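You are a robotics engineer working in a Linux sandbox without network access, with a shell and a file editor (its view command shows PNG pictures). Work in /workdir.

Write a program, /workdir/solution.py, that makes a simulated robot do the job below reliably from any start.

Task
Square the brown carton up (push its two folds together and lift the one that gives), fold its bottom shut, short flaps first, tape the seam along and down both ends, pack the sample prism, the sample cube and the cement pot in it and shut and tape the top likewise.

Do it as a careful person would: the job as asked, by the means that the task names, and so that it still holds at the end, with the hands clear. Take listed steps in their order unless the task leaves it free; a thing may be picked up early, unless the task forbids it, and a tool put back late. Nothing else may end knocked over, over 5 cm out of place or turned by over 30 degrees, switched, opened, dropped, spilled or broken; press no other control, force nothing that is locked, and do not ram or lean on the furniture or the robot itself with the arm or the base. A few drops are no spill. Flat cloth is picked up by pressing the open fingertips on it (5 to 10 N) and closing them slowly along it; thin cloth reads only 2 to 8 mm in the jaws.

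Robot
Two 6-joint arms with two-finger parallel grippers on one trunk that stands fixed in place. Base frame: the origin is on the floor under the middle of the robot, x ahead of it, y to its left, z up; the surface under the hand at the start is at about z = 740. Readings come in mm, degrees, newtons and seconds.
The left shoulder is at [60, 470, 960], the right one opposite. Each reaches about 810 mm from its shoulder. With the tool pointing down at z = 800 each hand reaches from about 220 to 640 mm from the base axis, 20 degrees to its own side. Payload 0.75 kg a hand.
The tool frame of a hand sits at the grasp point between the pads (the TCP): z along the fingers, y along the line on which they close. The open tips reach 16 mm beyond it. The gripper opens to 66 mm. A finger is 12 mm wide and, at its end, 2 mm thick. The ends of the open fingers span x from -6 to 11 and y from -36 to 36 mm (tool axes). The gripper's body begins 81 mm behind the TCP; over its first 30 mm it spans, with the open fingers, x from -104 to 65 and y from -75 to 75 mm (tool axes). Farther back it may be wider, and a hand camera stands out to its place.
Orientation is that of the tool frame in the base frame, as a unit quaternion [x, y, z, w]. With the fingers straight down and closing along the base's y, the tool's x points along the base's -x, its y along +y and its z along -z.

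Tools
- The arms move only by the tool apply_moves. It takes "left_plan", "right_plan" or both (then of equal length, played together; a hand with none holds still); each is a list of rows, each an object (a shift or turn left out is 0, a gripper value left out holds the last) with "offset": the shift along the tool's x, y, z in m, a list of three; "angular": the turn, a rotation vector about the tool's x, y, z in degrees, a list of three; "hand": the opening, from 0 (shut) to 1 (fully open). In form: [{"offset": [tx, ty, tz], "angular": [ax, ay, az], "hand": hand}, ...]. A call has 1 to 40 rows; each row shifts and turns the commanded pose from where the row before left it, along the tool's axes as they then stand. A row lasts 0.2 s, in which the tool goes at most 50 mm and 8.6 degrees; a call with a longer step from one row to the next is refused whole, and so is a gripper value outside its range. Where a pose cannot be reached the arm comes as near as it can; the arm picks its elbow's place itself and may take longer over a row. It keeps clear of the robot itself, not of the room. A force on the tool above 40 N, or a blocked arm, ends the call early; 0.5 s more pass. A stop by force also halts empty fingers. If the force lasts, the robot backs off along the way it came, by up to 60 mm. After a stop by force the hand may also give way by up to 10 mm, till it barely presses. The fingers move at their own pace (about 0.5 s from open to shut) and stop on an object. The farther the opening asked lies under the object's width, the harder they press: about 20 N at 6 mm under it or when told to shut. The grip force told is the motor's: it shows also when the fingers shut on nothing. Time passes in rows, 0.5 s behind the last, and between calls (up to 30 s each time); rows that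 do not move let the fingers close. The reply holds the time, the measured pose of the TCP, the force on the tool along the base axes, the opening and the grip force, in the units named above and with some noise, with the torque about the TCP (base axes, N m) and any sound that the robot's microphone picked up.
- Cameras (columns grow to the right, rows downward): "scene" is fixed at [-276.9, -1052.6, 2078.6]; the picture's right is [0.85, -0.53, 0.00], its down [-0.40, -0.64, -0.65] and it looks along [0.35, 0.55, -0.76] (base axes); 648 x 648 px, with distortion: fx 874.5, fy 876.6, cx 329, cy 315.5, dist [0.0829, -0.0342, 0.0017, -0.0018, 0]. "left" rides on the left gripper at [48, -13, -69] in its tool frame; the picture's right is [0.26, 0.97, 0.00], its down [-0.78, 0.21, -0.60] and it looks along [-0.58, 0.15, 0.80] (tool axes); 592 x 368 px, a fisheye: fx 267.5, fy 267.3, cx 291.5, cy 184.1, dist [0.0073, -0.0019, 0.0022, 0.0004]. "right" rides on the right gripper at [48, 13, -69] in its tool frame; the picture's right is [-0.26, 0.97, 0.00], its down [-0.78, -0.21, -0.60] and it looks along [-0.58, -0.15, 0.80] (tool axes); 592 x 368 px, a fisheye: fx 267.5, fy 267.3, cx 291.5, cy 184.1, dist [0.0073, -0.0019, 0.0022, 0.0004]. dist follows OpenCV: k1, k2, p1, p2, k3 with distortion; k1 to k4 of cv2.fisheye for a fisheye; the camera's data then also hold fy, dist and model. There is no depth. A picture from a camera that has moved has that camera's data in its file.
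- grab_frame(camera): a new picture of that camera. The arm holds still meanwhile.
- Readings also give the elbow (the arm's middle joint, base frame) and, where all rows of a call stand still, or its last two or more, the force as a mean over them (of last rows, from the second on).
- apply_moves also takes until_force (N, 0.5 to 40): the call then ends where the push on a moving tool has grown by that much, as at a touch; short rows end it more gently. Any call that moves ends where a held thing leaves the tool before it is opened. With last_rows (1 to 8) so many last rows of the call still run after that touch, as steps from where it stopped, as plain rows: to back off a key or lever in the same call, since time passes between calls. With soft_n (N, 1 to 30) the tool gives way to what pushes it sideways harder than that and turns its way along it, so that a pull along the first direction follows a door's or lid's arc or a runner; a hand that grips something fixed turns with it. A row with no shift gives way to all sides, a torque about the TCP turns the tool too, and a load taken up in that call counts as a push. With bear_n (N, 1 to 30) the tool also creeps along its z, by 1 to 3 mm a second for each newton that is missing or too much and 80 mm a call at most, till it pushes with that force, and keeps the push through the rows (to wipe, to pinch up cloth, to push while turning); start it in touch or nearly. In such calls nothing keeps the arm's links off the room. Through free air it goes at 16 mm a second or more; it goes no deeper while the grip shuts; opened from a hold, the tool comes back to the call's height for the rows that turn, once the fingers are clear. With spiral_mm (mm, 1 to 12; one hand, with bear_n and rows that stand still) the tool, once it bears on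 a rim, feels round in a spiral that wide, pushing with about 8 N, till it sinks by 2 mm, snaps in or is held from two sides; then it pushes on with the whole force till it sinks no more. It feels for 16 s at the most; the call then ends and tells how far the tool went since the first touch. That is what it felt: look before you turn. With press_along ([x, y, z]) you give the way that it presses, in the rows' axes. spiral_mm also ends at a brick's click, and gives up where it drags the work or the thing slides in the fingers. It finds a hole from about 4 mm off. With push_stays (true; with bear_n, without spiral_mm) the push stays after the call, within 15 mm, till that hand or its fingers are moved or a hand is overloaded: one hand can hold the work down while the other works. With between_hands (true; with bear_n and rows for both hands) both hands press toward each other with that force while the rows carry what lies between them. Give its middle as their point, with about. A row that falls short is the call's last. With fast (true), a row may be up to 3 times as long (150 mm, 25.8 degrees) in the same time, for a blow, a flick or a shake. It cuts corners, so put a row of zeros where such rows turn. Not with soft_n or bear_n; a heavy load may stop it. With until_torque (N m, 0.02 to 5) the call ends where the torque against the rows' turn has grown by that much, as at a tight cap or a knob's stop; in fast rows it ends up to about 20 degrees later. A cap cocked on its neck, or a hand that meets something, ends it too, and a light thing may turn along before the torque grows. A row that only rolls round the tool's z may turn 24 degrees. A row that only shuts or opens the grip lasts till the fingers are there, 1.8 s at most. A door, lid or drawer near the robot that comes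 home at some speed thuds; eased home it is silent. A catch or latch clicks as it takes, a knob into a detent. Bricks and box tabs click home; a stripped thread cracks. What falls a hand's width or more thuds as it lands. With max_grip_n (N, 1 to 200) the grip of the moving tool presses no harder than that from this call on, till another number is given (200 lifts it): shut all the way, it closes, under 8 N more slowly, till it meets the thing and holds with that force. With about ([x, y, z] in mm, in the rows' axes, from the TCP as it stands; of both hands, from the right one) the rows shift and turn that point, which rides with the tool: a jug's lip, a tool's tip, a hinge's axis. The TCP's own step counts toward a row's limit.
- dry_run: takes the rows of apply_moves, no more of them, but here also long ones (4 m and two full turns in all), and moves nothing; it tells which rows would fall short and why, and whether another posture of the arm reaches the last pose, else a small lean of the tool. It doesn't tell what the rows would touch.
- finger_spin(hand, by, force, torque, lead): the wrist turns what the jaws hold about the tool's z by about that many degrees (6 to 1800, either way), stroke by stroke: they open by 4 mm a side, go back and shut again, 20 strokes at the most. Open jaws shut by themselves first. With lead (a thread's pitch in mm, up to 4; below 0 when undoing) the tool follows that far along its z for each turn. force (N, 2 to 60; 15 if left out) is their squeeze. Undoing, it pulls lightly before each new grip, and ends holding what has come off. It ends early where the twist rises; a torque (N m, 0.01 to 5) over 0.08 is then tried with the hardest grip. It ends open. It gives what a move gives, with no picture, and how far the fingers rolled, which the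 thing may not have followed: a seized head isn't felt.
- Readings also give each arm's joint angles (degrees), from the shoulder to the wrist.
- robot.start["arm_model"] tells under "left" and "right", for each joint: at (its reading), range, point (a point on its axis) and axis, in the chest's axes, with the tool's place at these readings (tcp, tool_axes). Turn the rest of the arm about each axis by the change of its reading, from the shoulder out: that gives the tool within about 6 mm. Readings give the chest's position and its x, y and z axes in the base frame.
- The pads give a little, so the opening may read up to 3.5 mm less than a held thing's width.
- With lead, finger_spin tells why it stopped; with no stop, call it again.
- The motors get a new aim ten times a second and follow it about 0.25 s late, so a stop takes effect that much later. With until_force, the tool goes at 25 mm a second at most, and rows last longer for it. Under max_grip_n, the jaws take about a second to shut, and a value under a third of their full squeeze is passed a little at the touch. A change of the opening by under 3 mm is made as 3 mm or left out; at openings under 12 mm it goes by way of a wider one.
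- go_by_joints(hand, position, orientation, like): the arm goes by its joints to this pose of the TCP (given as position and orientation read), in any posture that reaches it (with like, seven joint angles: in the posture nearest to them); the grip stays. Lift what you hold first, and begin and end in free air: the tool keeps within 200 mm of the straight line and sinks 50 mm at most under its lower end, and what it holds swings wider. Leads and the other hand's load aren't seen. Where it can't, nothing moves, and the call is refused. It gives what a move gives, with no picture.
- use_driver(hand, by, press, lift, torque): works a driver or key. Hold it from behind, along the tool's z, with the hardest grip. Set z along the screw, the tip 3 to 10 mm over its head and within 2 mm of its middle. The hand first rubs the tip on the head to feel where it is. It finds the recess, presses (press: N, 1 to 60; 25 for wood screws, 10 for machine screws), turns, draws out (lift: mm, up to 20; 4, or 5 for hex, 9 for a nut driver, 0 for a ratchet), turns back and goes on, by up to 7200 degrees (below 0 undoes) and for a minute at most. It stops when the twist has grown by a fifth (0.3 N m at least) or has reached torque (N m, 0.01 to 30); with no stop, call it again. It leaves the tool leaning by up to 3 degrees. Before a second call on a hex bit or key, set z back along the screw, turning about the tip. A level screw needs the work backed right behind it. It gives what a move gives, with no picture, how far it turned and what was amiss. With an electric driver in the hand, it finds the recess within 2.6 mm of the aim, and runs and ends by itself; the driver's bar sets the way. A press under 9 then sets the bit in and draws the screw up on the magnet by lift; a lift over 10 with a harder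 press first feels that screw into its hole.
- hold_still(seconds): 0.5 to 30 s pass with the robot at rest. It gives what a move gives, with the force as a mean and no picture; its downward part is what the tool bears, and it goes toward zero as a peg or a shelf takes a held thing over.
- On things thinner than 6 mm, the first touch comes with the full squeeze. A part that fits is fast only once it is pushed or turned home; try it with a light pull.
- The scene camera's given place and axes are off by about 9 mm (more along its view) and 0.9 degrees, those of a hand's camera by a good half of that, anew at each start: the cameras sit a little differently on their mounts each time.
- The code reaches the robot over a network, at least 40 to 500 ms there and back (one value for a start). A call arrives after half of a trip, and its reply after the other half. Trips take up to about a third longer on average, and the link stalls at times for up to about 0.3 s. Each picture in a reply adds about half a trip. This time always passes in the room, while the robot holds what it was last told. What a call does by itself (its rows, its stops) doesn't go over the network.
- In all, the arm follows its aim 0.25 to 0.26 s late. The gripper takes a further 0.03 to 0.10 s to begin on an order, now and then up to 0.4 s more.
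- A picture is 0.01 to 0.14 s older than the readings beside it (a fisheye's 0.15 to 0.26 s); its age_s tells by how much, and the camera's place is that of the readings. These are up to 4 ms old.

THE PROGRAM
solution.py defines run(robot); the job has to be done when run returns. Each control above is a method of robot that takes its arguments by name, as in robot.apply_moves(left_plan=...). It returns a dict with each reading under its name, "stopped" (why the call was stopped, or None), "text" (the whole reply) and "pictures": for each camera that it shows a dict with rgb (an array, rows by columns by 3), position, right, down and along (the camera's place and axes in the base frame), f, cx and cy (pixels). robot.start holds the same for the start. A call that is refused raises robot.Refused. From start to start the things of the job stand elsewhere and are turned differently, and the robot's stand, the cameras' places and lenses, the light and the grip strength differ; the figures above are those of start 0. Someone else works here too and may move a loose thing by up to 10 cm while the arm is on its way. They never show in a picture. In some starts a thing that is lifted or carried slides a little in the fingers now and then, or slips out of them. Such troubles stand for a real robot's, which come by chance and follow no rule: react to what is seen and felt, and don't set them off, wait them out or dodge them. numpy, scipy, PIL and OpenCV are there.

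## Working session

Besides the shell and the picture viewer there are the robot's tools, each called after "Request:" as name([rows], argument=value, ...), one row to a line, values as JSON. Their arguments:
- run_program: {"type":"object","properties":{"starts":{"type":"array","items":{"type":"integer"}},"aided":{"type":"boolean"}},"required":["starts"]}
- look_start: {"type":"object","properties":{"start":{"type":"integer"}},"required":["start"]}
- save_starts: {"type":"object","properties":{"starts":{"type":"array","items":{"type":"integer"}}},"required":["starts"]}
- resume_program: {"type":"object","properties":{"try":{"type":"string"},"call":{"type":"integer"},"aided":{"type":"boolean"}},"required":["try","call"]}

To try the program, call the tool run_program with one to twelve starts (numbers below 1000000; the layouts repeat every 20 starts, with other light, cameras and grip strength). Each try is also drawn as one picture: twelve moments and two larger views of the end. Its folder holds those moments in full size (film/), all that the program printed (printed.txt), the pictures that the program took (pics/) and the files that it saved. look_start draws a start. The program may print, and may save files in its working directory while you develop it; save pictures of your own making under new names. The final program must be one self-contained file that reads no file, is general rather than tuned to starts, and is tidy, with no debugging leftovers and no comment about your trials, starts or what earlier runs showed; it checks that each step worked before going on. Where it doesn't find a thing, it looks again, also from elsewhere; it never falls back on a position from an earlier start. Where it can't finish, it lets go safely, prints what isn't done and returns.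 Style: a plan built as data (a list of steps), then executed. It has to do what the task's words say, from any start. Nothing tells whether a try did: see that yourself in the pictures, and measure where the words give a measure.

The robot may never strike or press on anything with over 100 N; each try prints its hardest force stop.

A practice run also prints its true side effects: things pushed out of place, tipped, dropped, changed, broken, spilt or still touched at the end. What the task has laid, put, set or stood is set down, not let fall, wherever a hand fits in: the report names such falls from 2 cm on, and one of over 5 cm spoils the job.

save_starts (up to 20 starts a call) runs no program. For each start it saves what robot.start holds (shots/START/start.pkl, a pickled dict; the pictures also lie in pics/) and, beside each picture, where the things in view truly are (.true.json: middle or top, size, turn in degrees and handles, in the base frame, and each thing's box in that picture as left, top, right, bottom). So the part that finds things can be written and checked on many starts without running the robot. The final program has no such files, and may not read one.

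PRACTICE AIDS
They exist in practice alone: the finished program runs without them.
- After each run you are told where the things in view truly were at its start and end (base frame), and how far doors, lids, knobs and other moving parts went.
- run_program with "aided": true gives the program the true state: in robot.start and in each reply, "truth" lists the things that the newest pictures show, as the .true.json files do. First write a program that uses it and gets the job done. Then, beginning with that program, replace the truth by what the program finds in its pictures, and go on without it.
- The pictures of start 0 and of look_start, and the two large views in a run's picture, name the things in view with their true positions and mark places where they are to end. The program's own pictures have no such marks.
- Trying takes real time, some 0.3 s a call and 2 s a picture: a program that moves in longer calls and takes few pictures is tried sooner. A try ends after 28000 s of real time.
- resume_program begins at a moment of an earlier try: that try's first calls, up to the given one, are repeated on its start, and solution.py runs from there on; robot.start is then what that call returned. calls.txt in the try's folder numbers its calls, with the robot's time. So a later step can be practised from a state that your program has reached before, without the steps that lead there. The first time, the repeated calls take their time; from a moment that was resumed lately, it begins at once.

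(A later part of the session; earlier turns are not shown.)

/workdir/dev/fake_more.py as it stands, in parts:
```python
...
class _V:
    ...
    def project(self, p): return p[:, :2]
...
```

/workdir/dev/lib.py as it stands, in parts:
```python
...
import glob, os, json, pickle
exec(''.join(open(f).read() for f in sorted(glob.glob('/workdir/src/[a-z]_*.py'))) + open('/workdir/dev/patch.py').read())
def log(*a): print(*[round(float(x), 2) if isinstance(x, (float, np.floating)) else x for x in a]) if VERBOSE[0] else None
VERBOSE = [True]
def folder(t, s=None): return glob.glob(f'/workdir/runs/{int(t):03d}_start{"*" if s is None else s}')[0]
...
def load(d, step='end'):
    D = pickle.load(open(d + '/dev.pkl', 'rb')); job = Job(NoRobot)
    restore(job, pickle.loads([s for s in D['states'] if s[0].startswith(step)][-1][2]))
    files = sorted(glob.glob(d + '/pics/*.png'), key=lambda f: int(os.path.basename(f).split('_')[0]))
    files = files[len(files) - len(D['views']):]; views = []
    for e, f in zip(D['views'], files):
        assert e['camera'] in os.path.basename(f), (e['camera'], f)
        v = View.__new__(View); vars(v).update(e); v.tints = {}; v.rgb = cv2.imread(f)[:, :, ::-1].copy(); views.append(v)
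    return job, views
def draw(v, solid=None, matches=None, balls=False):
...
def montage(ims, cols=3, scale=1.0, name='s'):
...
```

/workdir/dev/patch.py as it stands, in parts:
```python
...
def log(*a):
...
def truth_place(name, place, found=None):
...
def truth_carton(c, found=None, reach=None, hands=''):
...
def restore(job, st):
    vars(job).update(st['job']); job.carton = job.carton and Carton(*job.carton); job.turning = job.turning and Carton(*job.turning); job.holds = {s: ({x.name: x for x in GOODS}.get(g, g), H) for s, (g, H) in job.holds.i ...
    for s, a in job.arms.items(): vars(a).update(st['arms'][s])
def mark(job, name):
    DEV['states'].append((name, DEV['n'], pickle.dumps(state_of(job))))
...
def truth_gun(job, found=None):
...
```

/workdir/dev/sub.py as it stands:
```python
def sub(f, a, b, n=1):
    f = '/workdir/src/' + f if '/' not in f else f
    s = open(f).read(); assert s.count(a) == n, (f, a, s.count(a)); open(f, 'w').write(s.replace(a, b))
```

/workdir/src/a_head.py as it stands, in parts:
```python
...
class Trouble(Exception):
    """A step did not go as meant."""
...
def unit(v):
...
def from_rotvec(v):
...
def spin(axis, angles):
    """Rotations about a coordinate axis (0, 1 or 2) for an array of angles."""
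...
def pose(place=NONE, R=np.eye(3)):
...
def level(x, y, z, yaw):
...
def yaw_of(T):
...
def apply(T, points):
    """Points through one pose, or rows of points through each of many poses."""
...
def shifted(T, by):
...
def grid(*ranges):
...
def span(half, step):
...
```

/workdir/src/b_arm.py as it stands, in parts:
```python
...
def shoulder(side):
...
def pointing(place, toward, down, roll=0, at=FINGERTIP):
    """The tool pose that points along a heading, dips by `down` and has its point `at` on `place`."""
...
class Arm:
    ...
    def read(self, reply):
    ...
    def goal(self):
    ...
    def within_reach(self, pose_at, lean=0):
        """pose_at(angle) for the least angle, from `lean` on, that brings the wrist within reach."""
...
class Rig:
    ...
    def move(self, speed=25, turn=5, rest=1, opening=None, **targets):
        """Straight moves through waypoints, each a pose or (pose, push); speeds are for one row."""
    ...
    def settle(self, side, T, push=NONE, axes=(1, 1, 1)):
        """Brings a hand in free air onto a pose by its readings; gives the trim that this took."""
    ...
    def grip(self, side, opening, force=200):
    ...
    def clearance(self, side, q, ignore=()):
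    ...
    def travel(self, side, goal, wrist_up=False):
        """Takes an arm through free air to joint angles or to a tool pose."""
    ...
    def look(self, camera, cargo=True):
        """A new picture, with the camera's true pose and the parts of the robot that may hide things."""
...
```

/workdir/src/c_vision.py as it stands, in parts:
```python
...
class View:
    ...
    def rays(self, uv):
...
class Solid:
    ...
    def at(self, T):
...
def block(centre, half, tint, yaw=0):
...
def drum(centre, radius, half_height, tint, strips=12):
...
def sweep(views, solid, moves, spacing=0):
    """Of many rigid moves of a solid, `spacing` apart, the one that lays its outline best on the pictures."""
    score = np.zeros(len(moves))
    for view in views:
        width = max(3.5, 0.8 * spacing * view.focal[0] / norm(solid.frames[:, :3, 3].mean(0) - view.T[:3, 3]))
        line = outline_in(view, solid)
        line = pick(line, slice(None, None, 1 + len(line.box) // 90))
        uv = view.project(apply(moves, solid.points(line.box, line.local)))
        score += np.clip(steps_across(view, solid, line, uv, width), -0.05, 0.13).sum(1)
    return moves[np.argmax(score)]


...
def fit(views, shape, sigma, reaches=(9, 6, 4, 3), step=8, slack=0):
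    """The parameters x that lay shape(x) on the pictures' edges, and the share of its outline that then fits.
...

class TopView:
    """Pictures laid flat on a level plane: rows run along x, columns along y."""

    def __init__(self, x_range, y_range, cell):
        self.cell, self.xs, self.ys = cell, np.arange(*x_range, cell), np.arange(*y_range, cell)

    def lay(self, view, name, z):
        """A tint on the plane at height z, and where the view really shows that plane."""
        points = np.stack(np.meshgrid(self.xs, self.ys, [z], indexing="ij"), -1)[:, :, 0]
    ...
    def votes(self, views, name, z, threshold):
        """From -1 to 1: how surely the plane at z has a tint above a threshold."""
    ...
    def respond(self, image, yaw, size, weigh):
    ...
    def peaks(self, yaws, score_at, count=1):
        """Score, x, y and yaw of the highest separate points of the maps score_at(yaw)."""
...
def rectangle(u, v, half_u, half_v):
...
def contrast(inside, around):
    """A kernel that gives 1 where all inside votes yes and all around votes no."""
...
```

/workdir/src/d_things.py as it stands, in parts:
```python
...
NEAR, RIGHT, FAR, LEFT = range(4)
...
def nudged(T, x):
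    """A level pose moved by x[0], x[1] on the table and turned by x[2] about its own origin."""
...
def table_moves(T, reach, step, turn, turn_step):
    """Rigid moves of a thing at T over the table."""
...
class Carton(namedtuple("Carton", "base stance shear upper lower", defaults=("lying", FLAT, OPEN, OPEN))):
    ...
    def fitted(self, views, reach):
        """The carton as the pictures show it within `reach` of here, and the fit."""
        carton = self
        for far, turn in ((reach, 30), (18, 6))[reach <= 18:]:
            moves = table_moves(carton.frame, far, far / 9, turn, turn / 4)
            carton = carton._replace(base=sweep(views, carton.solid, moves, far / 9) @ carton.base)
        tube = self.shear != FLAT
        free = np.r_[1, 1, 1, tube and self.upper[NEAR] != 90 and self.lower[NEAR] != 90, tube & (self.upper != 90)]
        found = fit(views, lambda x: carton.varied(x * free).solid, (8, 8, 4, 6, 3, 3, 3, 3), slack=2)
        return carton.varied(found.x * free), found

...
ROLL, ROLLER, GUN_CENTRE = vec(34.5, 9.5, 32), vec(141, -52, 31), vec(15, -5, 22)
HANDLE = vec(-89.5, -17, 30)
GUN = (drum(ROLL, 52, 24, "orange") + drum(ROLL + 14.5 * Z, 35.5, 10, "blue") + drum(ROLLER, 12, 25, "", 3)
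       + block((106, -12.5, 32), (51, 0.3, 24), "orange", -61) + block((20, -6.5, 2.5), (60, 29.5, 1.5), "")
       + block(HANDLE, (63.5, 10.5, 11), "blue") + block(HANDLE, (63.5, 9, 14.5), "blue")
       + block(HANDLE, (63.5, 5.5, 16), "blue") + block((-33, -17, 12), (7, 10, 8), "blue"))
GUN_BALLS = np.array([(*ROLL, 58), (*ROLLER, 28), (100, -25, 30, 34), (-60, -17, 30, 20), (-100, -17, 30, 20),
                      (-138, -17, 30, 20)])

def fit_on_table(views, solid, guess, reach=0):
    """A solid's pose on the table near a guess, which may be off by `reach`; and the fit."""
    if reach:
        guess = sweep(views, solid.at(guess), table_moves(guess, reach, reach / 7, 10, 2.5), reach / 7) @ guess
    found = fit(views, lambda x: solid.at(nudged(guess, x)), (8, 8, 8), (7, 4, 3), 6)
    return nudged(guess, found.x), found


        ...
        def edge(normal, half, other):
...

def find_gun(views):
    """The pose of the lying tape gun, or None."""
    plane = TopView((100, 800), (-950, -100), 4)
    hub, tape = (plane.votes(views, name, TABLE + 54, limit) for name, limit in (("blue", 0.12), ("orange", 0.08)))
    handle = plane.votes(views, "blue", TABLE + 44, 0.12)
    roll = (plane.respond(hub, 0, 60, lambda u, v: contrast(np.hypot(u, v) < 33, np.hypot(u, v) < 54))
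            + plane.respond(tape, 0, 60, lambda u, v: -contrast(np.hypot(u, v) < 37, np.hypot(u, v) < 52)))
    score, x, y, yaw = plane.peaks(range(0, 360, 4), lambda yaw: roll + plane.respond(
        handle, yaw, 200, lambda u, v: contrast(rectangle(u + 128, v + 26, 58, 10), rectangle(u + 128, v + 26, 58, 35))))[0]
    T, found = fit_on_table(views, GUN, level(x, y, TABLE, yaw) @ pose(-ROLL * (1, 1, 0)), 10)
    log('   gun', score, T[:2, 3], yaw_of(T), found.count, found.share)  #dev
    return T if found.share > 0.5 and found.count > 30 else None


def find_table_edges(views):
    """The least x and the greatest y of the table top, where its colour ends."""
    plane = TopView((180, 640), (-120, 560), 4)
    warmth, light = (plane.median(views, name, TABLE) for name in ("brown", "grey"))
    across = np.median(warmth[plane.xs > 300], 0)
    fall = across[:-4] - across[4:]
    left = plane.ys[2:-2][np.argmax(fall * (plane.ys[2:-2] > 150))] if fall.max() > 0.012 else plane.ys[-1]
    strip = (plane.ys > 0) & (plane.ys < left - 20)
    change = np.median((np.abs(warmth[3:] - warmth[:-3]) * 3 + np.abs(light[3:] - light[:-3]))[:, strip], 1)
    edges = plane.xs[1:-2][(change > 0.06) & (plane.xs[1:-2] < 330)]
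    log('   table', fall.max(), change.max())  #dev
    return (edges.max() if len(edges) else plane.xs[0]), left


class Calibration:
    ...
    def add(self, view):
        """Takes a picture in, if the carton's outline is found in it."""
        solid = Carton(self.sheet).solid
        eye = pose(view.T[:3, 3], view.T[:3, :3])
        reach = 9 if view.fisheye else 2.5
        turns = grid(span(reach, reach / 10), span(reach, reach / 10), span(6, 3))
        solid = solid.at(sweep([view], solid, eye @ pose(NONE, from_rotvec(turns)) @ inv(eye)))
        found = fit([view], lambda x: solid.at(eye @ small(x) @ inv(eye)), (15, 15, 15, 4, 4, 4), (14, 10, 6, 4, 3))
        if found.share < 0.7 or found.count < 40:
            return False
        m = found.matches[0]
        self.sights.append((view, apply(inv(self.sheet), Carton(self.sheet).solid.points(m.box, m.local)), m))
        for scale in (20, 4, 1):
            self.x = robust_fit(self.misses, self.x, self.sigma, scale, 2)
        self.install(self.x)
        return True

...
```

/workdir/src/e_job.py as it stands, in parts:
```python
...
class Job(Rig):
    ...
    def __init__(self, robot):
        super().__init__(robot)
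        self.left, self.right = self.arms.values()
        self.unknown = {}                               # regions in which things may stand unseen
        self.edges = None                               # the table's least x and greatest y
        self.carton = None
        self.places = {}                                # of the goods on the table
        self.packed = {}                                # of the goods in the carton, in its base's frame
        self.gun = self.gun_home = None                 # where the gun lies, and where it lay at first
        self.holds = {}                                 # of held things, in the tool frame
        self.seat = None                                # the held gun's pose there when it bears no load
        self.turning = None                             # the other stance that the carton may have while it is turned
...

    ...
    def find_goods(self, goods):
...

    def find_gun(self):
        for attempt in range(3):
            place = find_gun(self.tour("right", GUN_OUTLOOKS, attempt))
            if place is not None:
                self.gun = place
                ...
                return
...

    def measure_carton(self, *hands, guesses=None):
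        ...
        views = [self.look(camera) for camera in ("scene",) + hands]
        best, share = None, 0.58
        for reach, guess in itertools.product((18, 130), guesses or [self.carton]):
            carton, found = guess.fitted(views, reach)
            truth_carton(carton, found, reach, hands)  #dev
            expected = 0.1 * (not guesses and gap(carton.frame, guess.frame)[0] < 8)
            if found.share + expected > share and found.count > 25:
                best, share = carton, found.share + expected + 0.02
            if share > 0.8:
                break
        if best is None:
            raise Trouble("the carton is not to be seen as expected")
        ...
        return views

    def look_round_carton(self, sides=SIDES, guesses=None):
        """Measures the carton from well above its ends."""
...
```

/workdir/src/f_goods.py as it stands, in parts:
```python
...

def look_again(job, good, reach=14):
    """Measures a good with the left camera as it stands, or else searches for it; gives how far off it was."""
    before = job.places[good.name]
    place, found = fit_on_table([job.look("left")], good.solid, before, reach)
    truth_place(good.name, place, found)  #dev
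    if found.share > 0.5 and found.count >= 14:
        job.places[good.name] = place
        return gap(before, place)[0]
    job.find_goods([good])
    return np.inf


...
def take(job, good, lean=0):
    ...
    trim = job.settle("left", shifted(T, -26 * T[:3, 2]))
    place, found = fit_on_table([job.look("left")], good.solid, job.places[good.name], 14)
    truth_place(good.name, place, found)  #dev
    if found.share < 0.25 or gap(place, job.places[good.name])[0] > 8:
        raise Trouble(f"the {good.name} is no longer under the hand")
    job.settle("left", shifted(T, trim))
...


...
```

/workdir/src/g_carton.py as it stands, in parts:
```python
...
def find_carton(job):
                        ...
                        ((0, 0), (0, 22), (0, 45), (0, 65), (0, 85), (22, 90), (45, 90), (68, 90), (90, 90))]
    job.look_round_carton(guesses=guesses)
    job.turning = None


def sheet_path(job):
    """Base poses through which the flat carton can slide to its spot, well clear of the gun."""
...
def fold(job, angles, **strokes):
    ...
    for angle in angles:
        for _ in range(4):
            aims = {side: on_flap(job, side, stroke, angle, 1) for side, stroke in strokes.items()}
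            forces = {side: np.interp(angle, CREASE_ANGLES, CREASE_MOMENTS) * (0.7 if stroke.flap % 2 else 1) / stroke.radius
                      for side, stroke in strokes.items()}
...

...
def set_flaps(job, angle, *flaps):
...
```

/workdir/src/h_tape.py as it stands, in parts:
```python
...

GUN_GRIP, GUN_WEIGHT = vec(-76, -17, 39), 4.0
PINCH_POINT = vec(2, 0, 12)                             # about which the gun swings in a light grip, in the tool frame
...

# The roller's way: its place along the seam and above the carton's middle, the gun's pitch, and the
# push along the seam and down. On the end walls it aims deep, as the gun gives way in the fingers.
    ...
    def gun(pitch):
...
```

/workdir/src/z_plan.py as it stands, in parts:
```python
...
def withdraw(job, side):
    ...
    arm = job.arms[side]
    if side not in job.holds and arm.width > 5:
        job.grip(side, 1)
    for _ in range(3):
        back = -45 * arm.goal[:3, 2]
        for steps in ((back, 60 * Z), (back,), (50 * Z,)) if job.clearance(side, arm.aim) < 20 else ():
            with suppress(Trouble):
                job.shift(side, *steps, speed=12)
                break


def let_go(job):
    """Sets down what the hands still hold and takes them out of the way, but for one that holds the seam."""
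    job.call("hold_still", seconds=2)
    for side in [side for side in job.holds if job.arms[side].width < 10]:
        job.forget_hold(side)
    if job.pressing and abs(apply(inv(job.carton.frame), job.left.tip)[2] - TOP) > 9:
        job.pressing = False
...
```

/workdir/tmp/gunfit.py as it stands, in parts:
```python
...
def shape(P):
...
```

```bash
cd /workdir && grep -n "TROUBLE\|=====\|  !" runs/083_start9/log.txt | sed -n '8,30p' | cut -c1-170; grep -n "def relax" -B32 -A12 src/b_arm.py
```

```text
104:[385] ===== take gun clock 674 cpu 46
107:[400]   ! {'stopped': 'stopped in row 5 (right hand): the held thing left the tool; the commanded pose is now the measured one'}
108:[401] TROUBLE stopped in row 5 (right hand): the held thing left the tool
109:[401] ===== shut bottom clock 710 cpu 47
110:[403] ===== take gun clock 714 cpu 47
114:[424] TROUBLE the tape gun cannot be found
115:[424] ===== shut bottom clock 743 cpu 53
116:[427] ===== take gun clock 752 cpu 53
120:[448] TROUBLE the tape gun cannot be found
121:[448] ===== shut bottom clock 781 cpu 59
124:[472] ===== take gun clock 822 cpu 60
128:[493] TROUBLE the tape gun cannot be found
201-        """Boxes to keep clear of, by name: each a pose and half sizes."""
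202-        return {"platform": PLATFORM, "table": TABLE_TOP}
203-
204-    def call(self, control, **arguments):
205-        try:
206-            reply = getattr(self.robot, control)(**arguments)
207-        except self.robot.Refused as refusal:
208-            log('refused', control, refusal)  #dev
209-            raise Trouble(f"{control} was refused: {refusal}") from refusal
210-        record(self, control, reply)  #dev
211-        if "left_width" in reply:
212-            for arm in self.arms.values():
213-                arm.read(reply)
214-        self.heard += str(reply.get("heard") or "").replace(",", " ").split()
215-        return reply
216-
217-    def play(self, paths, openings=None, **options):
218-        """Runs rows of (joint angles, push) for one arm or both."""
219-        count = max(map(len, paths.values()))
220-        for first in range(0, count, 40):
221-            plans = {side + "_plan": [self.arms[side].row(*path[min(i, len(path) - 1)], (openings or {}).get(side))
222-                                      for i in range(first, min(count, first + 40))] for side, path in paths.items()}
223-            try:
224-                reply = self.call("apply_moves", **plans, **options)
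225-                fault = reply["stopped"] or next((f"{key}: {reply[key]}" for key in reply if "out of reach" in key), None)
226-            except Trouble as refusal:
227-                fault = str(refusal)
228-            if fault:
229-                for side in paths:
230-                    self.relax(side)
231-                raise Trouble(fault.split(";")[0])
232-
233:    def relax(self, side):
234-        """Commands the arm to stay where it is, so that its command is known again."""
235-        self.arms[side].let_be()
236-        try:
237-            self.swing(side, self.arms[side].aim)
238-        except Trouble:
239-            self.arms[side].let_be()
240-
241-    def swing(self, side, q):
242-        arm = self.arms[side]
243-        before = dict(vars(arm))
244-        arm.set_aim(q)
245-        T = forward(side, arm.sent)
```

```bash
cd /workdir && sed -n '100,130p' runs/083_start9/log.txt | cut -c1-230; sed -n '300,431p' src/b_arm.py
```

```text
[385]    raised? 2 45 [0. 0.]
[385]    raised? 2 55 [0. 0.]
[385]    raised? 2 65 [0.]
[385]    raised? 2 75 []
[385] ===== take gun clock 674 cpu 46
[390]   seen blue tape gun [ 461.48 -498.1 ] 1.25 (242, 0.78) | true cent [457.0, -499.0, 769.0] yaw 1.0 tilt 0
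[398]   gun width 21.9
[400]   ! {'stopped': 'stopped in row 5 (right hand): the held thing left the tool; the commanded pose is now the measured one'}
[401] TROUBLE stopped in row 5 (right hand): the held thing left the tool
[401] ===== shut bottom clock 710 cpu 47
[403] ===== take gun clock 714 cpu 47
[410]    gun 0.87 [ 377.32 -506.4 ] -65.37 102 0.23
[417]    gun 0.81 [ 378.02 -505.36] -67.96 90 0.23
[424]    gun 0.77 [ 376.84 -505.94] -65.45 54 0.24
[424] TROUBLE the tape gun cannot be found
[424] ===== shut bottom clock 743 cpu 53
[427] ===== take gun clock 752 cpu 53
[434]    gun 0.87 [ 376.89 -506.96] -64.99 107 0.25
[441]    gun 0.81 [ 377.85 -505.53] -68.09 89 0.23
[448]    gun 0.79 [ 376.61 -505.75] -65.36 61 0.27
[448] TROUBLE the tape gun cannot be found
[448] ===== shut bottom clock 781 cpu 59
[463]   carton bottom up [ 324.92 -112.04] -92.89 shear 88.0 [90 90 90 90] (18, 'lr', 217, 0.89) front wall [ 238. -105.  882.] | true cent [236.0, -106.0, 881.0] yaw -93.0 tilt 90 87.7 50 90 46 91
[467]   carton bottom up [ 324.25 -111.62] -92.42 shear 88.0 [90 90 90 90] (18, 'l', 178, 0.89) front wall [ 238. -105.  882.] | true cent [236.0, -106.0, 881.0] yaw -93.0 tilt 90 87.7 50 90 46 91
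[472] ===== take gun clock 822 cpu 60
[479]    gun 0.87 [ 377.03 -506.35] -65.51 101 0.23
[486]    gun 0.81 [ 377.89 -505.63] -67.9 92 0.23
[493]    gun 0.77 [ 376.71 -506.41] -65.52 54 0.24
[493] TROUBLE the tape gun cannot be found
[499] end clock 866 cpu 67
        return arm.tool()[2, 3] - T[2, 3]

    def grip(self, side, opening, force=200):
        arm = self.arms[side]
        self.play({side: [(arm.aim, arm.push)] * (6 if force < 200 else 3)}, {side: opening}, max_grip_n=force)
        return arm.width

    def rooms(self, side, q, ignore=()):
        """The distances of the arm at joints q (rows of them) from the other arm and from each obstacle."""
        centres, radii = self.arms[side].balls(q)
        other = self.arms[SIDES[side == "left"]]
        there, sizes = other.balls(other.q)
        rooms = [(norm(centres[..., None, :] - there) - sizes).min(-1) - 10]
        rooms += [box_distance(*box, centres) for name, box in self.obstacles().items() if name not in ignore]
        return np.nan_to_num(np.stack(rooms, -1) - radii[:, None], nan=-1e3).min(-2)

    def clearance(self, side, q, ignore=()):
        return self.rooms(side, q, ignore).min(-1)

    def route(self, side, q):
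        """Joint waypoints to q that keep clear of everything, the plainest first."""
        start = self.arms[side].aim
        need = np.minimum(18, self.rooms(side, np.array([start, q])).min(0) - 3)

        def raised(p, by):
            return np.maximum(p - (0, by, 0, 0, 0, 0), LIMITS[:, 0] + 5)

        lifts = (15, 30, 45)
        options = [[]] + [[raised(p, by)] for by in lifts for p in (start, q)]
        options += [[raised(start, by), raised(q, by)] for by in lifts]
        options += [[raised(start, a), HOME, raised(q, b)] for a in (0, 30) for b in (0, 30)]
        rated = []
        for vias in options:
            stops = [start] + vias + [q]
            rooms = self.rooms(side, np.vstack([np.linspace(a, b, 30) for a, b in zip(stops, stops[1:])])).min(0)
            if (rooms >= need).all():
                yield stops[1:]
            rated.append(((rooms - np.minimum(0, need - 12)).min(), stops[1:]))
        room, stops = max(rated, key=lambda r: r[0])
        if room > 0:
            yield stops

    def travel(self, side, goal, wrist_up=False):
        """Takes an arm through free air to joint angles or to a tool pose."""
        arm = self.arms[side]
        q = arm.joints(goal, wrist_up) if goal.ndim == 2 else goal
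        if joint_margin(q) < 0.5:
            raise Trouble(f"the {side} arm cannot reach {np.round(goal[:3, 3]) if goal.ndim == 2 else 'that posture'}")
        fault = Trouble(f"no free way for the {side} arm")
        for attempt in range(3):
            stops = next(itertools.islice(self.route(side, q), attempt, None), None)
            if stops is None:
                break
            try:
                for stop in stops:
                    (self.carry if len(arm.cargo) else self.stride)(side, stop)
                return
            except Trouble as trouble:
                fault = trouble
                if len(arm.cargo):
                    break
        raise fault

    def stride(self, side, q):
        start = self.arms[side].aim
        parts = int(np.ceil((np.abs(q - start) / vec(50, 40, 40, 100, 70, 180)).max() + 1e-6))
        for stop in np.linspace(start, q, parts + 1)[1:]:
            self.swing(side, stop)

    def carry(self, side, q):
        """Like stride, but in slow rows, for a hand that holds something."""
        start = self.arms[side].aim
        poses = forward(side, np.linspace(start, q, 21))
        distance, angle = gap(poses[:-1], poses[1:])
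        rows = int(np.ceil(max(distance.max() * 20 / 25, angle.max() * 20 / 5, np.abs(q - start).max() / 8, 1)))
        self.play({side: [(p, NONE) for p in np.linspace(start, q, rows + 1)[1:]] + [(q, NONE)]})

    def go_home(self, *sides):
        for side in sides or SIDES:
            self.travel(side, HOME)

    def look(self, camera, cargo=True):
        """A new picture, with the camera's true pose and the parts of the robot that may hide things."""
        if camera in SIDES:
            self.call("hold_still", seconds=0.5)
        view = View(self.call("grab_frame", camera=camera)["pictures"][camera])
        hiding = [arm.bulk(cargo) for arm in self.arms.values()]
        if camera in SIDES:
            arm = self.arms[camera]
            view.q, view.T = arm.q, arm.tool() @ arm.mount
            hiding[SIDES.index(camera)] = hiding[SIDES.index(camera)][:2 * len(FINGER_BALLS) + len(arm.cargo) * cargo]
        else:
            view.given, view.T = view.T, view.T @ self.scene_shift
        view.camera, view.hiding = camera, np.vstack(hiding)
        if camera not in self.gains:
            self.gains[camera] = view.table_gains()
        view.gains = self.gains[camera]
        keep_view(self, view)  #dev
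        return view

    def viewpoints(self, side, target, places, room=30):
        """Joint angles, and for each its place's number, that put the hand's camera at places, facing a target."""
        arm = self.arms[side]
        along = unit(target - places)
        right = unit(np.cross(along, Z + 0.01 * X))
        R = np.stack([right, np.cross(along, right), along], -1)[:, None] @ spin(2, np.arange(0, 360, 20)) @ spin(0, -14)
        tools = pose(places[:, None], R).reshape(-1, 4, 4) @ inv(arm.mount)
        q = np.vstack([arm.joints(tools, up) for up in (False, True)])
        index = np.tile(np.repeat(np.arange(len(places)), R.shape[1]), 2)
        fine = easy(q) & (joint_margin(q) > 8) & (q[:, 1] > -62) & (q[:, 2] > 35) & (q[:, 2] < 148)
        q, index = q[fine], index[fine]
        fine = self.clearance(side, q) > room
        return q[fine], index[fine]

    def face(self, side, target, wish):
        """Turns a hand's camera to a target, from the free place nearest to the one wished."""
        places = wish + grid(span(120, 60), span(120, 60), (-30, 0, 40, 90))
        q, index = self.viewpoints(side, target, places)
        cost = norm(places[index] - wish) + np.abs(q - self.arms[side].aim) @ vec(0.3, 0.3, 0.3, 0.5, 0.5, 0.2)
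        for k in np.argsort(cost)[:3]:
            try:
                return self.travel(side, q[k])
            except Trouble:
                if len(self.arms[side].cargo):
                    raise
        raise Trouble(f"the {side} hand finds no place to look from")

    def look_at(self, side, target, wish):
        self.face(side, target, wish)
        return self.look(side)
```

```bash
cd /workdir && cat > /tmp/v.py <<'E'
exec(open('/workdir/dev/lib.py').read())
job,views=load(folder(83,9))
V={v.n:v for v in views}
FACE_DOWN = pose(56 * Z, spin(1, -3.7) @ spin(0, 180))
G2 = (drum(ROLL, 52, 24, "orange") + drum(ROLL, 35.5, 24.5, "blue") + drum(ROLLER, 12, 25, "", 3)
       + block((106, -12.5, 32), (51, 0.3, 24), "orange", -61) + block((20, -6.5, 2.5), (60, 29.5, 1.5), "")
       + block(HANDLE, (63.5, 10.5, 11), "blue") + block(HANDLE, (63.5, 9, 14.5), "blue")
       + block(HANDLE, (63.5, 5.5, 16), "blue") + block((-33, -17, 12), (7, 10, 8), "blue"))
vs=[V[n] for n in (407,410,414,421,431,434)]
T,f=fit_on_table(vs,G2,level(383,-502,TABLE,-48)@FACE_DOWN,7); print(T[:3,3],yaw_of(T),f.count,f.share)
for n,pts in ((414,[(363,28),(392,62),(330,140),(285,97)]),(421,[(238,87),(343,106),(385,165),(290,138),(240,98)])):
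    v=V[n]; o=apply(inv(T),v.T[:3,3]); r=v.rays(np.array(pts,float))@T[:3,:3]
    print(n,np.round(o+r*((1-o[2])/r[:,2])[:,None]).tolist())
ims=[]
for v in vs[:4]:
    im=draw(v,G2.at(T)); c=v.project(T[None,:3,3])[0].astype(int); c=np.clip(c,(150,100),(442,268)); ims.append(cv2.resize(im[c[1]-100:c[1]+100,c[0]-150:c[0]+150],None,fx=1.8,fy=1.8))
montage(ims,2)
E
python3 /tmp/v.py
```

```text
[ 383.03 -501.76  796.  ] -47.83922850981798 315 0.7627118644067796
414 [[-40.0, 19.0, 1.0], [-40.0, -27.0, 1.0], [65.0, -42.0, 1.0], [65.0, 23.0, 1.0]]
421 [[145.0, -47.0, 1.0], [64.0, 27.0, 1.0], [-15.0, 27.0, 1.0], [71.0, -38.0, 1.0], [134.0, -53.0, 1.0]]
```

View /workdir/tmp/s.png

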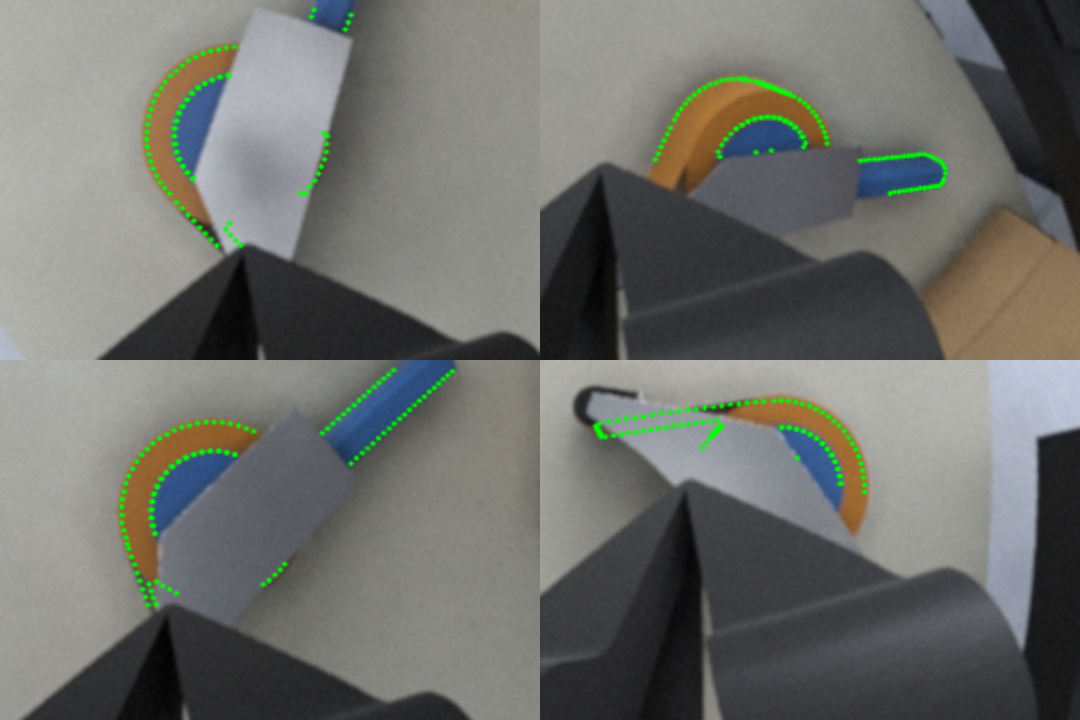

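```bash
cd /workdir && cp -r src src_083 && cat > /tmp/e.py <<'E'
exec(open('/workdir/dev/sub.py').read())
import re
# sweep gives an index
sub('c_vision.py','''"""Of many rigid moves of a solid, `spacing` apart, the one that lays its outline best on the pictures."""''','''"""Of many rigid moves of a solid, `spacing` apart, the number of the one that lays its outline best on the pictures."""''')
sub('c_vision.py','return moves[np.argmax(score)]','return np.argmax(score)')
sub('d_things.py','base=sweep(views, carton.solid, moves, far / 9) @ carton.base','base=moves[sweep(views, carton.solid, moves, far / 9)] @ carton.base')
sub('d_things.py','''        solid = solid.at(sweep([view], solid, eye @ pose(NONE, from_rotvec(turns)) @ inv(eye)))
''','''        moves = eye @ pose(NONE, from_rotvec(turns)) @ inv(eye)
        solid = solid.at(moves[sweep([view], solid, moves)])
''')
sub('d_things.py','''def fit_on_table(views, solid, guess, reach=0):
    """A solid's pose on the table near a guess, which may be off by `reach`; and the fit."""
    if reach:
        guess = sweep(views, solid.at(guess), table_moves(guess, reach, reach / 7, 10, 2.5), reach / 7) @ guess
    found = fit(views, lambda x: solid.at(nudged(guess, x)), (8, 8, 8), (7, 4, 3), 6)
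''','''def fit_on_table(views, solid, guess, reach=0, close=False):
    """A solid's pose on the table near a guess, which may be off by `reach`; and the fit."""
    if reach:
        moves = table_moves(guess, reach, reach / 7, 10, 2.5)
        guess = moves[sweep(views, solid.at(guess), moves, reach / 7)] @ guess
    reaches, step, slack = ((5, 3, 2), 4, 1) if close else ((7, 4, 3), 6, 0)
    found = fit(views, lambda x: solid.at(nudged(guess, x)), (8, 8, 8), reaches, step, slack)
''')
# gun model and finder
s=open('/workdir/src/d_things.py').read()
a=s.index('GUN = (drum'); b=s.index('GUN_BALLS =')
s=s[:a]+'''GUN = (drum(ROLL, 52, 24, "orange") + drum(ROLL, 35.5, 24.5, "blue") + drum(ROLLER, 12, 25, "", 3)
       + block((106, -12.5, 32), (51, 0.3, 24), "orange", -61) + block((12, -6.5, 2.5), (52, 29.5, 1.5), "")
       + block((86, -20, 2.5), (50, 20, 1.5), "", -41) + block((48, -33, 2.5), (88, 9, 1.5), "", -8.5)
       + block(HANDLE, (63.5, 10.5, 11), "blue") + block(HANDLE, (63.5, 9, 14.5), "blue")
       + block(HANDLE, (63.5, 5.5, 16), "blue") + block((-33, -17, 12), (7, 10, 8), "blue"))
# How it can rest on the table: face up, face down, and on either edge.
GUN_RESTS = [pose(height * Z, spin(1, -slope) @ spin(0, roll)) for height, slope, roll in
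             ((0, 0, 0), (56, 3.7, 180), (46, 7, 90), (48.5, 21, -90))]
'''+s[b:]
a=s.index('def find_gun(views)'); b=s.index('def find_table_edges')
s=s[:a]+'''def find_gun(views):
    """The pose of the tape gun on the table, found by its blue handle; or None."""
    plane = TopView((100, 800), (-950, 100), 4)
    blue = plane.votes(views, "blue", TABLE + 36, 0.12)
    handles = plane.peaks(range(0, 180, 4), lambda yaw: plane.respond(
        blue, yaw, 80, lambda u, v: contrast(rectangle(u, v, 54, 10), rectangle(u, v, 54, 40))), 2)
    best, place = 15, None
    for (_, x, y, yaw), rest, turn in itertools.product(handles, GUN_RESTS, (0, 180)):
        T, found = fit_on_table(views, GUN, level(x, y, TABLE, yaw + turn) @ pose(apply(rest, HANDLE) * (-1, -1, 0)) @ rest, 28)
        log('   gun', _, T[:3, 3], yaw_of(T), T[2, 1:3], found.count, found.share)  #dev
        if merit(found, 0.45) > best:
            best, place = merit(found, 0.45), T
        if found.share > 0.65 and found.count > 100:
            break
    return place


'''+s[b:]
open('/workdir/src/d_things.py','w').write(s)
sub('c_vision.py','''class TopView:''','''def merit(found, least):
    """By how many outline points a fit is better than one of the least share that counts."""
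    return found.count * (1 - least / max(found.share, 0.01))


class TopView:''')
sub('e_job.py','''        best, share = None, 0.58
        for reach, guess in itertools.product((18, 130), guesses or [self.carton]):
            carton, found = guess.fitted(views, reach)
            truth_carton(carton, found, reach, hands)  #dev
            expected = 0.1 * (not guesses and gap(carton.frame, guess.frame)[0] < 8)
            if found.share + expected > share and found.count > 25:
                best, share = carton, found.share + expected + 0.02
            if share > 0.8:
                break
''','''        best, rating, share = None, 0, 0
        for reach in (18, 130):
            for guess in guesses or [self.carton]:
                carton, found = guess.fitted(views, reach)
                truth_carton(carton, found, reach, hands)  #dev
                expected = not guesses and gap(carton.frame, guess.frame)[0] < 8
                found = found._replace(share=found.share + 0.1 * expected)
                if found.count > 25 and merit(found, 0.58) > 1.05 * rating:
                    best, rating, share = carton, merit(found, 0.58), found.share
            if share > 0.78:
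                break
''')
sub('e_job.py','''    def find_gun(self):
        for attempt''','''    def find_gun(self):
        self.grip("right", 1)
        for attempt''')
sub('e_job.py',"the held gun's pose there when it bears no load","how the held gun sits between the pads")
sub('g_carton.py','''    job.look_round_carton(guesses=guesses)
    job.turning = None
''','''    job.look_round_carton(guesses=guesses)
    job.turning = None
    if job.carton.upper[[NEAR, FAR]].min() > 70:
        set_flaps(job, 90, NEAR, RIGHT, FAR, LEFT)
''')
# goods
sub('f_goods.py','''def look_again(job, good, reach=14):
    """Measures a good with the left camera as it stands, or else searches for it; gives how far off it was."""
    before = job.places[good.name]
    place, found = fit_on_table([job.look("left")], good.solid, before, reach)
    truth_place(good.name, place, found)  #dev
    if found.share > 0.5 and found.count >= 14:
        job.places[good.name] = place
        return gap(before, place)[0]
    job.find_goods([good])
    return np.inf
''','''def look_again(job, good, reach=14, least=0.58):
    """Tells whether the left camera shows a good about where it is thought to lie; if not, searches for it."""
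    before = job.places[good.name]
    place, found = fit_on_table([job.look("left")], good.solid, before, reach, close=True)
    truth_place(good.name, place, found)  #dev
    if found.share > least and found.count >= 14 and gap(before, place)[0] < 0.75 * reach:
        job.places[good.name] = place
        return True
    job.find_goods([good])
    return False
''')
sub('f_goods.py','''    for _ in range(4):
        job.travel("left", shifted(target(), -65 * target()[:3, 2]))
        if look_again(job, good) < 10 and gap''','''    for least in (0.58, 0.5, 0.42, 0.35):
        job.travel("left", shifted(target(), -65 * target()[:3, 2]))
        if look_again(job, good, least=least) and gap''')
sub('f_goods.py','''good.solid, job.places[good.name], 14)
    truth_place(good.name, place, found)  #dev
    if found.share < 0.25 or gap(place, job.places[good.name])[0] > 8:
''','''good.solid, job.places[good.name], 14, close=True)
    truth_place(good.name, place, found)  #dev
    if found.share < 0.35 or (np.abs(apply(inv(job.places[good.name]), place[:3, 3])) > 3 + good.half / 4).any():
''')
# withdraw
sub('z_plan.py','''    if side not in job.holds and arm.width > 5:
        job.grip(side, 1)
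    for _ in range(3):
        back = -45 * arm.goal[:3, 2]
        for steps in ((back, 60 * Z), (back,), (50 * Z,)) if job.clearance(side, arm.aim) < 20 else ():
''','''    with suppress(Trouble):
        job.move(speed=5, **{side: arm.goal})
    if side not in job.holds and arm.width > 5:
        job.grip(side, 1)
    for _ in range(3):
        back, up = -45 * arm.goal[:3, 2], 60 * Z
        ways = ((up, up / 2 + back), (up,), (back,)) if back[2] > 20 else ((back, up), (back,), (up,))
        for steps in ways if job.clearance(side, arm.aim) < 20 else ():
''')
sub('z_plan.py','''    if job.pressing and abs''','''    log('  let go', job.pressing, job.carton and apply(inv(job.carton.frame), job.left.tip))  #dev
    if job.pressing and abs''')
# tape
s=open('/workdir/src/h_tape.py').read()
a=s.index('GUN_GRIP, GUN_WEIGHT'); b=s.index("# The roller's way")
s=s[:a]+'''GUN_PINCH, GUN_WEIGHT = vec(-76, -17, 27), 4.0          # where the pads take the handle
PINCH_POINT = vec(2, 0, 12)                             # about which the gun swings in a light grip, in the tool frame
# A seat: how far the gun has swung, rocked and twisted between the pads, its shift toward one of them,
# and where along and across the handle they pinch it.
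SEAT = vec(22.5, 0, 0, 0, -80, 28)


def gun_hold(seat):
    """The gun's pose in the tool frame, for one seat or many."""
    swing, rock, twist, shift, along, across = np.moveaxis(seat, -1, 0)
    pinched = np.stack([along, np.full_like(along, HANDLE[1]), across], -1)
    return pose(PINCH_POINT + shift[..., None] * Y, spin(1, swing - 90) @ spin(2, rock) @ spin(0, twist)) @ pose(-pinched)


def hold_gun(job, seat):
    job.seat, hold = seat, gun_hold(seat)
    job.holds["right"] = ("tape gun", hold)
    job.right.load, job.right.contact = (GUN_WEIGHT, apply(hold, GUN_CENTRE)), apply(hold, ROLLER)
    job.right.cargo = np.column_stack([apply(hold, GUN_BALLS[:, :3]), GUN_BALLS[:, 3]])


def fit_seat(job, seats, sigma):
    """Measures how the gun sits in the hand, beginning with the best of some seats; tells whether it is seen there."""
    views, tool = [job.look("right"), job.look("scene", cargo=False)], job.right.tool()
    views[0].hiding, middle = np.zeros((0, 4)), tool @ gun_hold(seats.mean(0))
    seat = seats[sweep(views, GUN.at(middle), tool @ gun_hold(seats) @ inv(middle), 1.5)]
    found = fit(views, lambda x: GUN.at(tool @ gun_hold(seat + x)), sigma, step=5, slack=1)
    seen = found.share > 0.4 and found.count > 20
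    if job.right.width < 12:
        raise Trouble("the tape gun has left the hand")
    if seen:
        hold_gun(job, seat + found.x)
    truth_gun(job, found)  #dev
    return seen


def measure_gun(job):
    if not fit_seat(job, SEAT + grid(span(12, 2), span(6, 1), (0,), span(4, 1), span(12, 4), (0,)), (4, 4, 1, 2, 4, 3)):
        raise Trouble("the tape gun is not seen in the hand")


def follow_gun(job):
    """Measures how far the gun has swung and rocked between the fingers, as it does under load."""
    fit_seat(job, job.seat * (1, 0, 1, 1, 1, 1) + grid(span(5, 1), span(9, 1), *[(0,)] * 4), (3, 4, 0.02, 0.02, 0.02, 0.02))


def topple_gun(job):
    """Tips the gun over from its edge onto its plate."""
    top, across = apply(job.gun, ROLL) * (1, 1, 0) + (TABLE + 90) * Z, job.gun[:3, 2]
    outward = unit((top - shoulder("right")) * (1, 1, 0))
    start, end = (job.right.within_reach(lambda lean: pointing(top + away * across, outward, 90 - lean)) for away in (55, -25))
    job.grip("right", 0)
    job.travel("right", shifted(start, 110 * Z))
    job.move(speed=8, right=[start, end, shifted(end, 110 * Z)])
    job.gun = None


def take_gun(job):
    """Lifts the gun in a light grip, so that it swings down, leans the hand and grips hard."""
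    def over(place, height=0, dip=90):
        toward = unit(place[:3, 0] * (1, 1, 0)) * np.sign(place[2, 2])
        return pointing(apply(place, GUN_PINCH) + height * Z, toward, dip, at=PINCH_POINT)

    for _ in range(5):
        if job.gun is None:
            job.find_gun()
        if abs(job.gun[2, 2]) < 0.5:
            topple_gun(job)
            continue
        job.grip("right", 1)
        job.travel("right", over(job.gun, 110))
        place, found = fit_on_table([job.look("scene"), job.look("right")], GUN, job.gun, 14)
        truth_place('blue tape gun', place, found)  #dev
        job.gun, moved = place if found.share > 0.5 else None, gap(job.gun, place)[0]
        if job.gun is not None and moved < 10:
            break
    else:
        raise Trouble("the tape gun does not stay in its place")
    trim = job.settle("right", over(place, 28))
    job.settle("right", shifted(over(place), trim))
    job.grip("right", 0, 12)
    width = job.grip("right", 0, 12)
    log('  gun width', width)  #dev
    if abs(width - 19) > 5:
        raise Trouble("the hand has missed the tape gun")
    job.gun = None
    hold_gun(job, SEAT * (0, 1, 1, 1, 1, 1))
    job.move(speed=10, right=over(place, 275))
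    job.travel("right", over(job.gun_home, 275))
    hold_gun(job, SEAT)
    job.move(turn=3, rest=3, right=over(job.gun_home, 275, 57))
    job.grip("right", 0)
    measure_gun(job)


'''+s[b:]
open('/workdir/src/h_tape.py','w').write(s)
sub('/workdir/dev/build','''if s[0].startswith(step)][-1]''','''if s[0].startswith(step.split('#')[0])][int((step + '#-1').split('#')[1])]''')
sub('/workdir/dev/patch.py','''DEV['truth'] = st['truth']
''','''DEV['truth'] = st['truth']
    if np.shape(job.seat) == (4, 4): job.seat = SEAT
''')
E
python3 /tmp/e.py && grep -n "def within_reach" -A14 src/b_arm.py && grep -n "def pointing" -A10 src/b_arm.py && cat > /tmp/v.py <<'E'
exec(open('/workdir/dev/lib.py').read()); import time
VERBOSE[0]=False
def test(name,vs):
    t=time.process_time(); T=find_gun(vs); g=vs[-1].truth.get('blue tape gun')
    print(name,len(vs),T is not None and (np.round(apply(T,29*Z)-g['centre']),round(yaw_of(T)-g['yaw']),np.round(T[2,2])),round(time.process_time()-t,1))
job,views=load(folder(83,9)); V={v.n:v for v in views}; ns=sorted(V)
for n in (410,417,424): test(n,[V[k] for k in ns[ns.index(n)-2:ns.index(n)+1]])
for d in sorted(glob.glob('/workdir/runs/07[0-9]_*')+glob.glob('/workdir/runs/083_*')):
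    try: job,views=load(d,'')
    except Exception as e: continue
    vs=[v for v in views if v.step=='survey'][-3:]
    if len(vs)==3 and 'blue tape gun' in vs[-1].truth: test(os.path.basename(d),vs)
E
python3 /tmp/v.py
```

```text
133:    def within_reach(self, pose_at, lean=0):
134-        """pose_at(angle) for the least angle, from `lean` on, that brings the wrist within reach."""
135-        for angle in np.arange(lean, lean + 60, 0.5):
136-            if self.stretch(pose_at(angle)) < REACH:
137-                return pose_at(angle)
138-        raise Trouble(f"the {self.side} arm cannot reach that far")
139-
140-    def lead(self, q, push, way):
141-        """How far the command must lie beyond joint angles q to hold them and to push as asked."""
142-        T, elbow, wrist, axes = chain(self.side, q)
143-        pivots = np.array([shoulder(self.side)] * 2 + [elbow] + [wrist] * 3)
144-
145-        def lever(point):
146-            return np.cross(axes, point - pivots) / 1000
147-
71:def pointing(place, toward, down, roll=0, at=FINGERTIP):
72-    """The tool pose that points along a heading, dips by `down` and has its point `at` on `place`."""
73-    z = unit(toward) * cosd(down) - Z * sind(down)
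74-    y = unit(np.cross(Z, toward))
75-    R = np.column_stack([np.cross(y, z), y, z]) @ spin(2, roll)
76-    return pose(place - R @ at, R)
77-
78-
79-class Arm:
80-    """One arm: its measured errors, how it sags and yields, and what it was last told."""
81-
410 3 (array([ 5., -0.,  0.]), 0, np.float64(-1.0)) 4.2
417 3 (array([ 5., -0.,  0.]), 0, np.float64(-1.0)) 4.2
424 3 (array([ 5., -1.,  0.]), 0, np.float64(-1.0)) 3.4
075_start11 3 (array([-0., -4.,  0.]), 0, np.float64(1.0)) 1.2
075_start3 3 (array([ 2., -4.,  0.]), -1, np.float64(1.0)) 1.9
075_start5 3 (array([-1., -0.,  0.]), 0, np.float64(1.0)) 1.9
079_start0 3 (array([-184.,   13.,    0.]), 178, np.float64(1.0)) 1.5
079_start1 3 (array([-1.,  4.,  0.]), 1, np.float64(1.0)) 2.4
079_start2 3 (array([-1.,  4.,  0.]), 0, np.float64(1.0)) 1.3
079_start4 3 (array([ 6., -1.,  0.]), 0, np.float64(1.0)) 1.6
079_start6 3 (array([ 3., -1.,  0.]), 0, np.float64(1.0)) 1.3
079_start7 3 (array([11.,  3.,  0.]), 0, np.float64(1.0)) 1.3
083_start10 3 (array([6., 7., 0.]), 0, np.float64(1.0)) 1.5
083_start13 3 (array([2., 0., 0.]), 0, np.float64(1.0)) 1.3
083_start14 3 (array([6., 2., 0.]), 1, np.float64(1.0)) 1.2
083_start8 3 (array([ 1., -3.,  0.]), 0, np.float64(1.0)) 1.2
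083_start9 3 (array([5., 1., 0.]), 0, np.float64(1.0)) 1.2
```

```bash
cd /workdir && cat > /tmp/v2.py <<'E'
exec(open('/workdir/dev/lib.py').read()); import time
job,views=load(folder(79,0),'')
vs=[v for v in views if v.step=='survey'][-3:]
print(vs[-1].truth['blue tape gun'])
T=find_gun(vs)
montage([draw(v,GUN.at(T)) for v in vs],3,0.8)
E
python3 /tmp/v2.py
```

```text
{'name': 'blue tape gun', 'centre': [386.0, -588.0, 769.0], 'size': [307.0, 125.0, 58.0], 'yaw': -15.0, 'tilt': 0, 'foot_top_z': [740.0, 798.0], 'handles': [[291.0, -580.0, 769.0]], 'time': 149}
   gun 0.69 [ 201.9  -574.57  740.  ] 163.3 [0. 1.] 148 0.67
```

View /workdir/tmp/s.png

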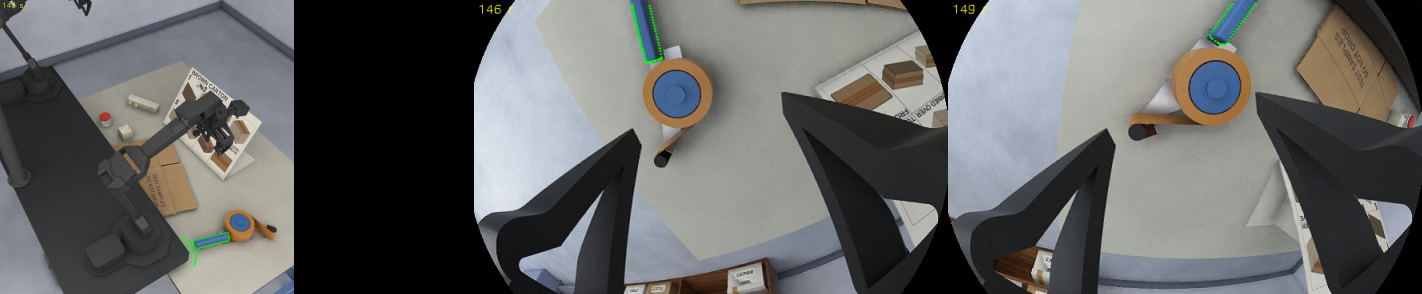

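```bash
cd /workdir && cat > /tmp/e.py <<'E'
exec(open('/workdir/dev/sub.py').read())
s=open('/workdir/src/d_things.py').read()
a=s.index('    best, place = 15, None'); b=s.index('def find_table_edges')
s=s[:a]+'''    for _, x, y, yaw in handles:
        guesses = [level(x, y, TABLE, yaw + turn) @ pose(apply(rest, HANDLE) * (-1, -1, 0)) @ rest for rest in GUN_RESTS for turn in (0, 180)]
        fits = [fit_on_table(views, GUN, guess, 28) for guess in guesses]
        place, found = max(fits, key=lambda pair: merit(pair[1], 0.45))
        log('   gun', _, place[:3, 3], yaw_of(place), place[2, 1:3], found.count, found.share, [int(merit(f, 0.45)) for T, f in fits])  #dev
        if merit(found, 0.45) > 30:
            return place
    return None


'''+s[b:]
open('/workdir/src/d_things.py','w').write(s)
E
python3 /tmp/e.py; sed -i 's/^VERBOSE\[0\]=False//' /tmp/v.py; python3 /tmp/v.py | cut -c1-150 | paste - - | sed 's/np.float64//; s/array//' | awk '{$1="";print}' | cut -c1-210
```

```text
 0.59 [ 382.94 -500.74 796. ] -47.77 [ 0. -1.] 219 0.86 [-38, -100, -15, 104, -41, -119, -71, -80] 410 3 (([ 5., -0., 0.]), 0, (-1.0)) 10.3
 0.61 [ 383.15 -500.72 796. ] -47.65 [ 0. -1.] 214 0.9 [15, -81, 19, 106, 14, -103, -28, -45] 417 3 (([ 5., -0., 0.]), 0, (-1.0)) 8.8
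 0.43 [ 382.72 -501.36 796. ] -48.01 [ 0. -1.] 102 0.8 [-1, -54, 14, 44, 16, -43, -6, -29] 424 3 (([ 5., -1., 0.]), 0, (-1.0)) 8.4
 0.7 [ 430.98 -583.53 740. ] 9.79 [0. 1.] 350 0.8 [152, 39, -38, 0, -46, -35, -68, -59] 075_start11 3 (([-0., -4., 0.]), 0, (1.0)) 8.7
 0.71 [ 444.73 -561.79 740. ] 17.26 [0. 1.] 497 0.84 [229, -10, -38, -42, -84, -78, -129, -84] 075_start3 3 (([ 2., -4., 0.]), -1, (1.0)) 9.7
 0.75 [ 440.02 -536.2 740. ] 8.81 [0. 1.] 498 0.82 [223, -38, -75, -32, -67, -78, -105, -93] 075_start5 3 (([-1., -0., 0.]), 0, (1.0)) 10.0
 0.69 [ 382.87 -591.66 740. ] -15.61 [0. 1.] 429 0.71 [48, 156, 6, -67, -36, -94, -34, -84] 079_start0 3 (([-3., -4., 0.]), -1, (1.0)) 9.8
 0.71 [ 518.93 -575.57 740. ] -7.2 [0. 1.] 368 0.82 [-37, 166, -30, -50, -66, -80, -80, -102] 079_start1 3 (([-1., 4., 0.]), 1, (1.0)) 7.7
 0.7 [ 358.5 -540.17 740. ] 38.18 [0. 1.] 357 0.76 [145, 8, -56, 13, -125, -42, -104, -74] 079_start2 3 (([-1., 4., 0.]), 0, (1.0)) 7.3
 0.72 [ 488.54 -516.66 740. ] 20.14 [0. 1.] 417 0.78 [176, -38, -87, -26, -76, -61, -107, -91] 079_start4 3 (([ 6., -1., 0.]), 0, (1.0)) 10.3
 0.59 [ 357.53 -469.75 740. ] -1.55 [0. 1.] 285 0.77 [118, 31, -56, 7, -65, -18, -63, -21] 079_start6 3 (([ 3., -1., 0.]), 0, (1.0)) 7.6
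 0.69 [ 427.55 -697.41 740. ] 3.8 [0. 1.] 363 0.77 [151, -59, -19, -32, -117, -65, -99, -73] 079_start7 3 (([11., 3., 0.]), 0, (1.0)) 9.2
 0.56 [ 554.34 -610.84 740. ] 30.36 [0. 1.] 437 0.85 [205, -61, -36, -62, -98, -94, -150, -92] 083_start10 3 (([6., 7., 0.]), 0, (1.0)) 10.0
 0.69 [ 437.06 -567.96 740. ] 4.05 [0. 1.] 384 0.86 [181, 10, -39, -2, -43, -33, -97, -44] 083_start13 3 (([2., 0., 0.]), 0, (1.0)) 10.3
 0.73 [ 420.29 -603.51 740. ] 10.71 [0. 1.] 447 0.8 [195, 40, -53, 2, -100, -36, -90, -30] 083_start14 3 (([6., 2., 0.]), 1, (1.0)) 11.4
 0.74 [ 445. -614.37 740. ] 9.16 [0. 1.] 453 0.83 [207, 21, -69, -2, -87, -67, -118, -73] 083_start8 3 (([ 1., -3., 0.]), 0, (1.0)) 10.8
 0.71 [ 462.05 -497.81 740. ] 1.11 [0. 1.] 431 0.77 [179, -11, -54, -30, -69, -42, -135, -91] 083_start9 3 (([5., 1., 0.]), 0, (1.0)) 8.4
```

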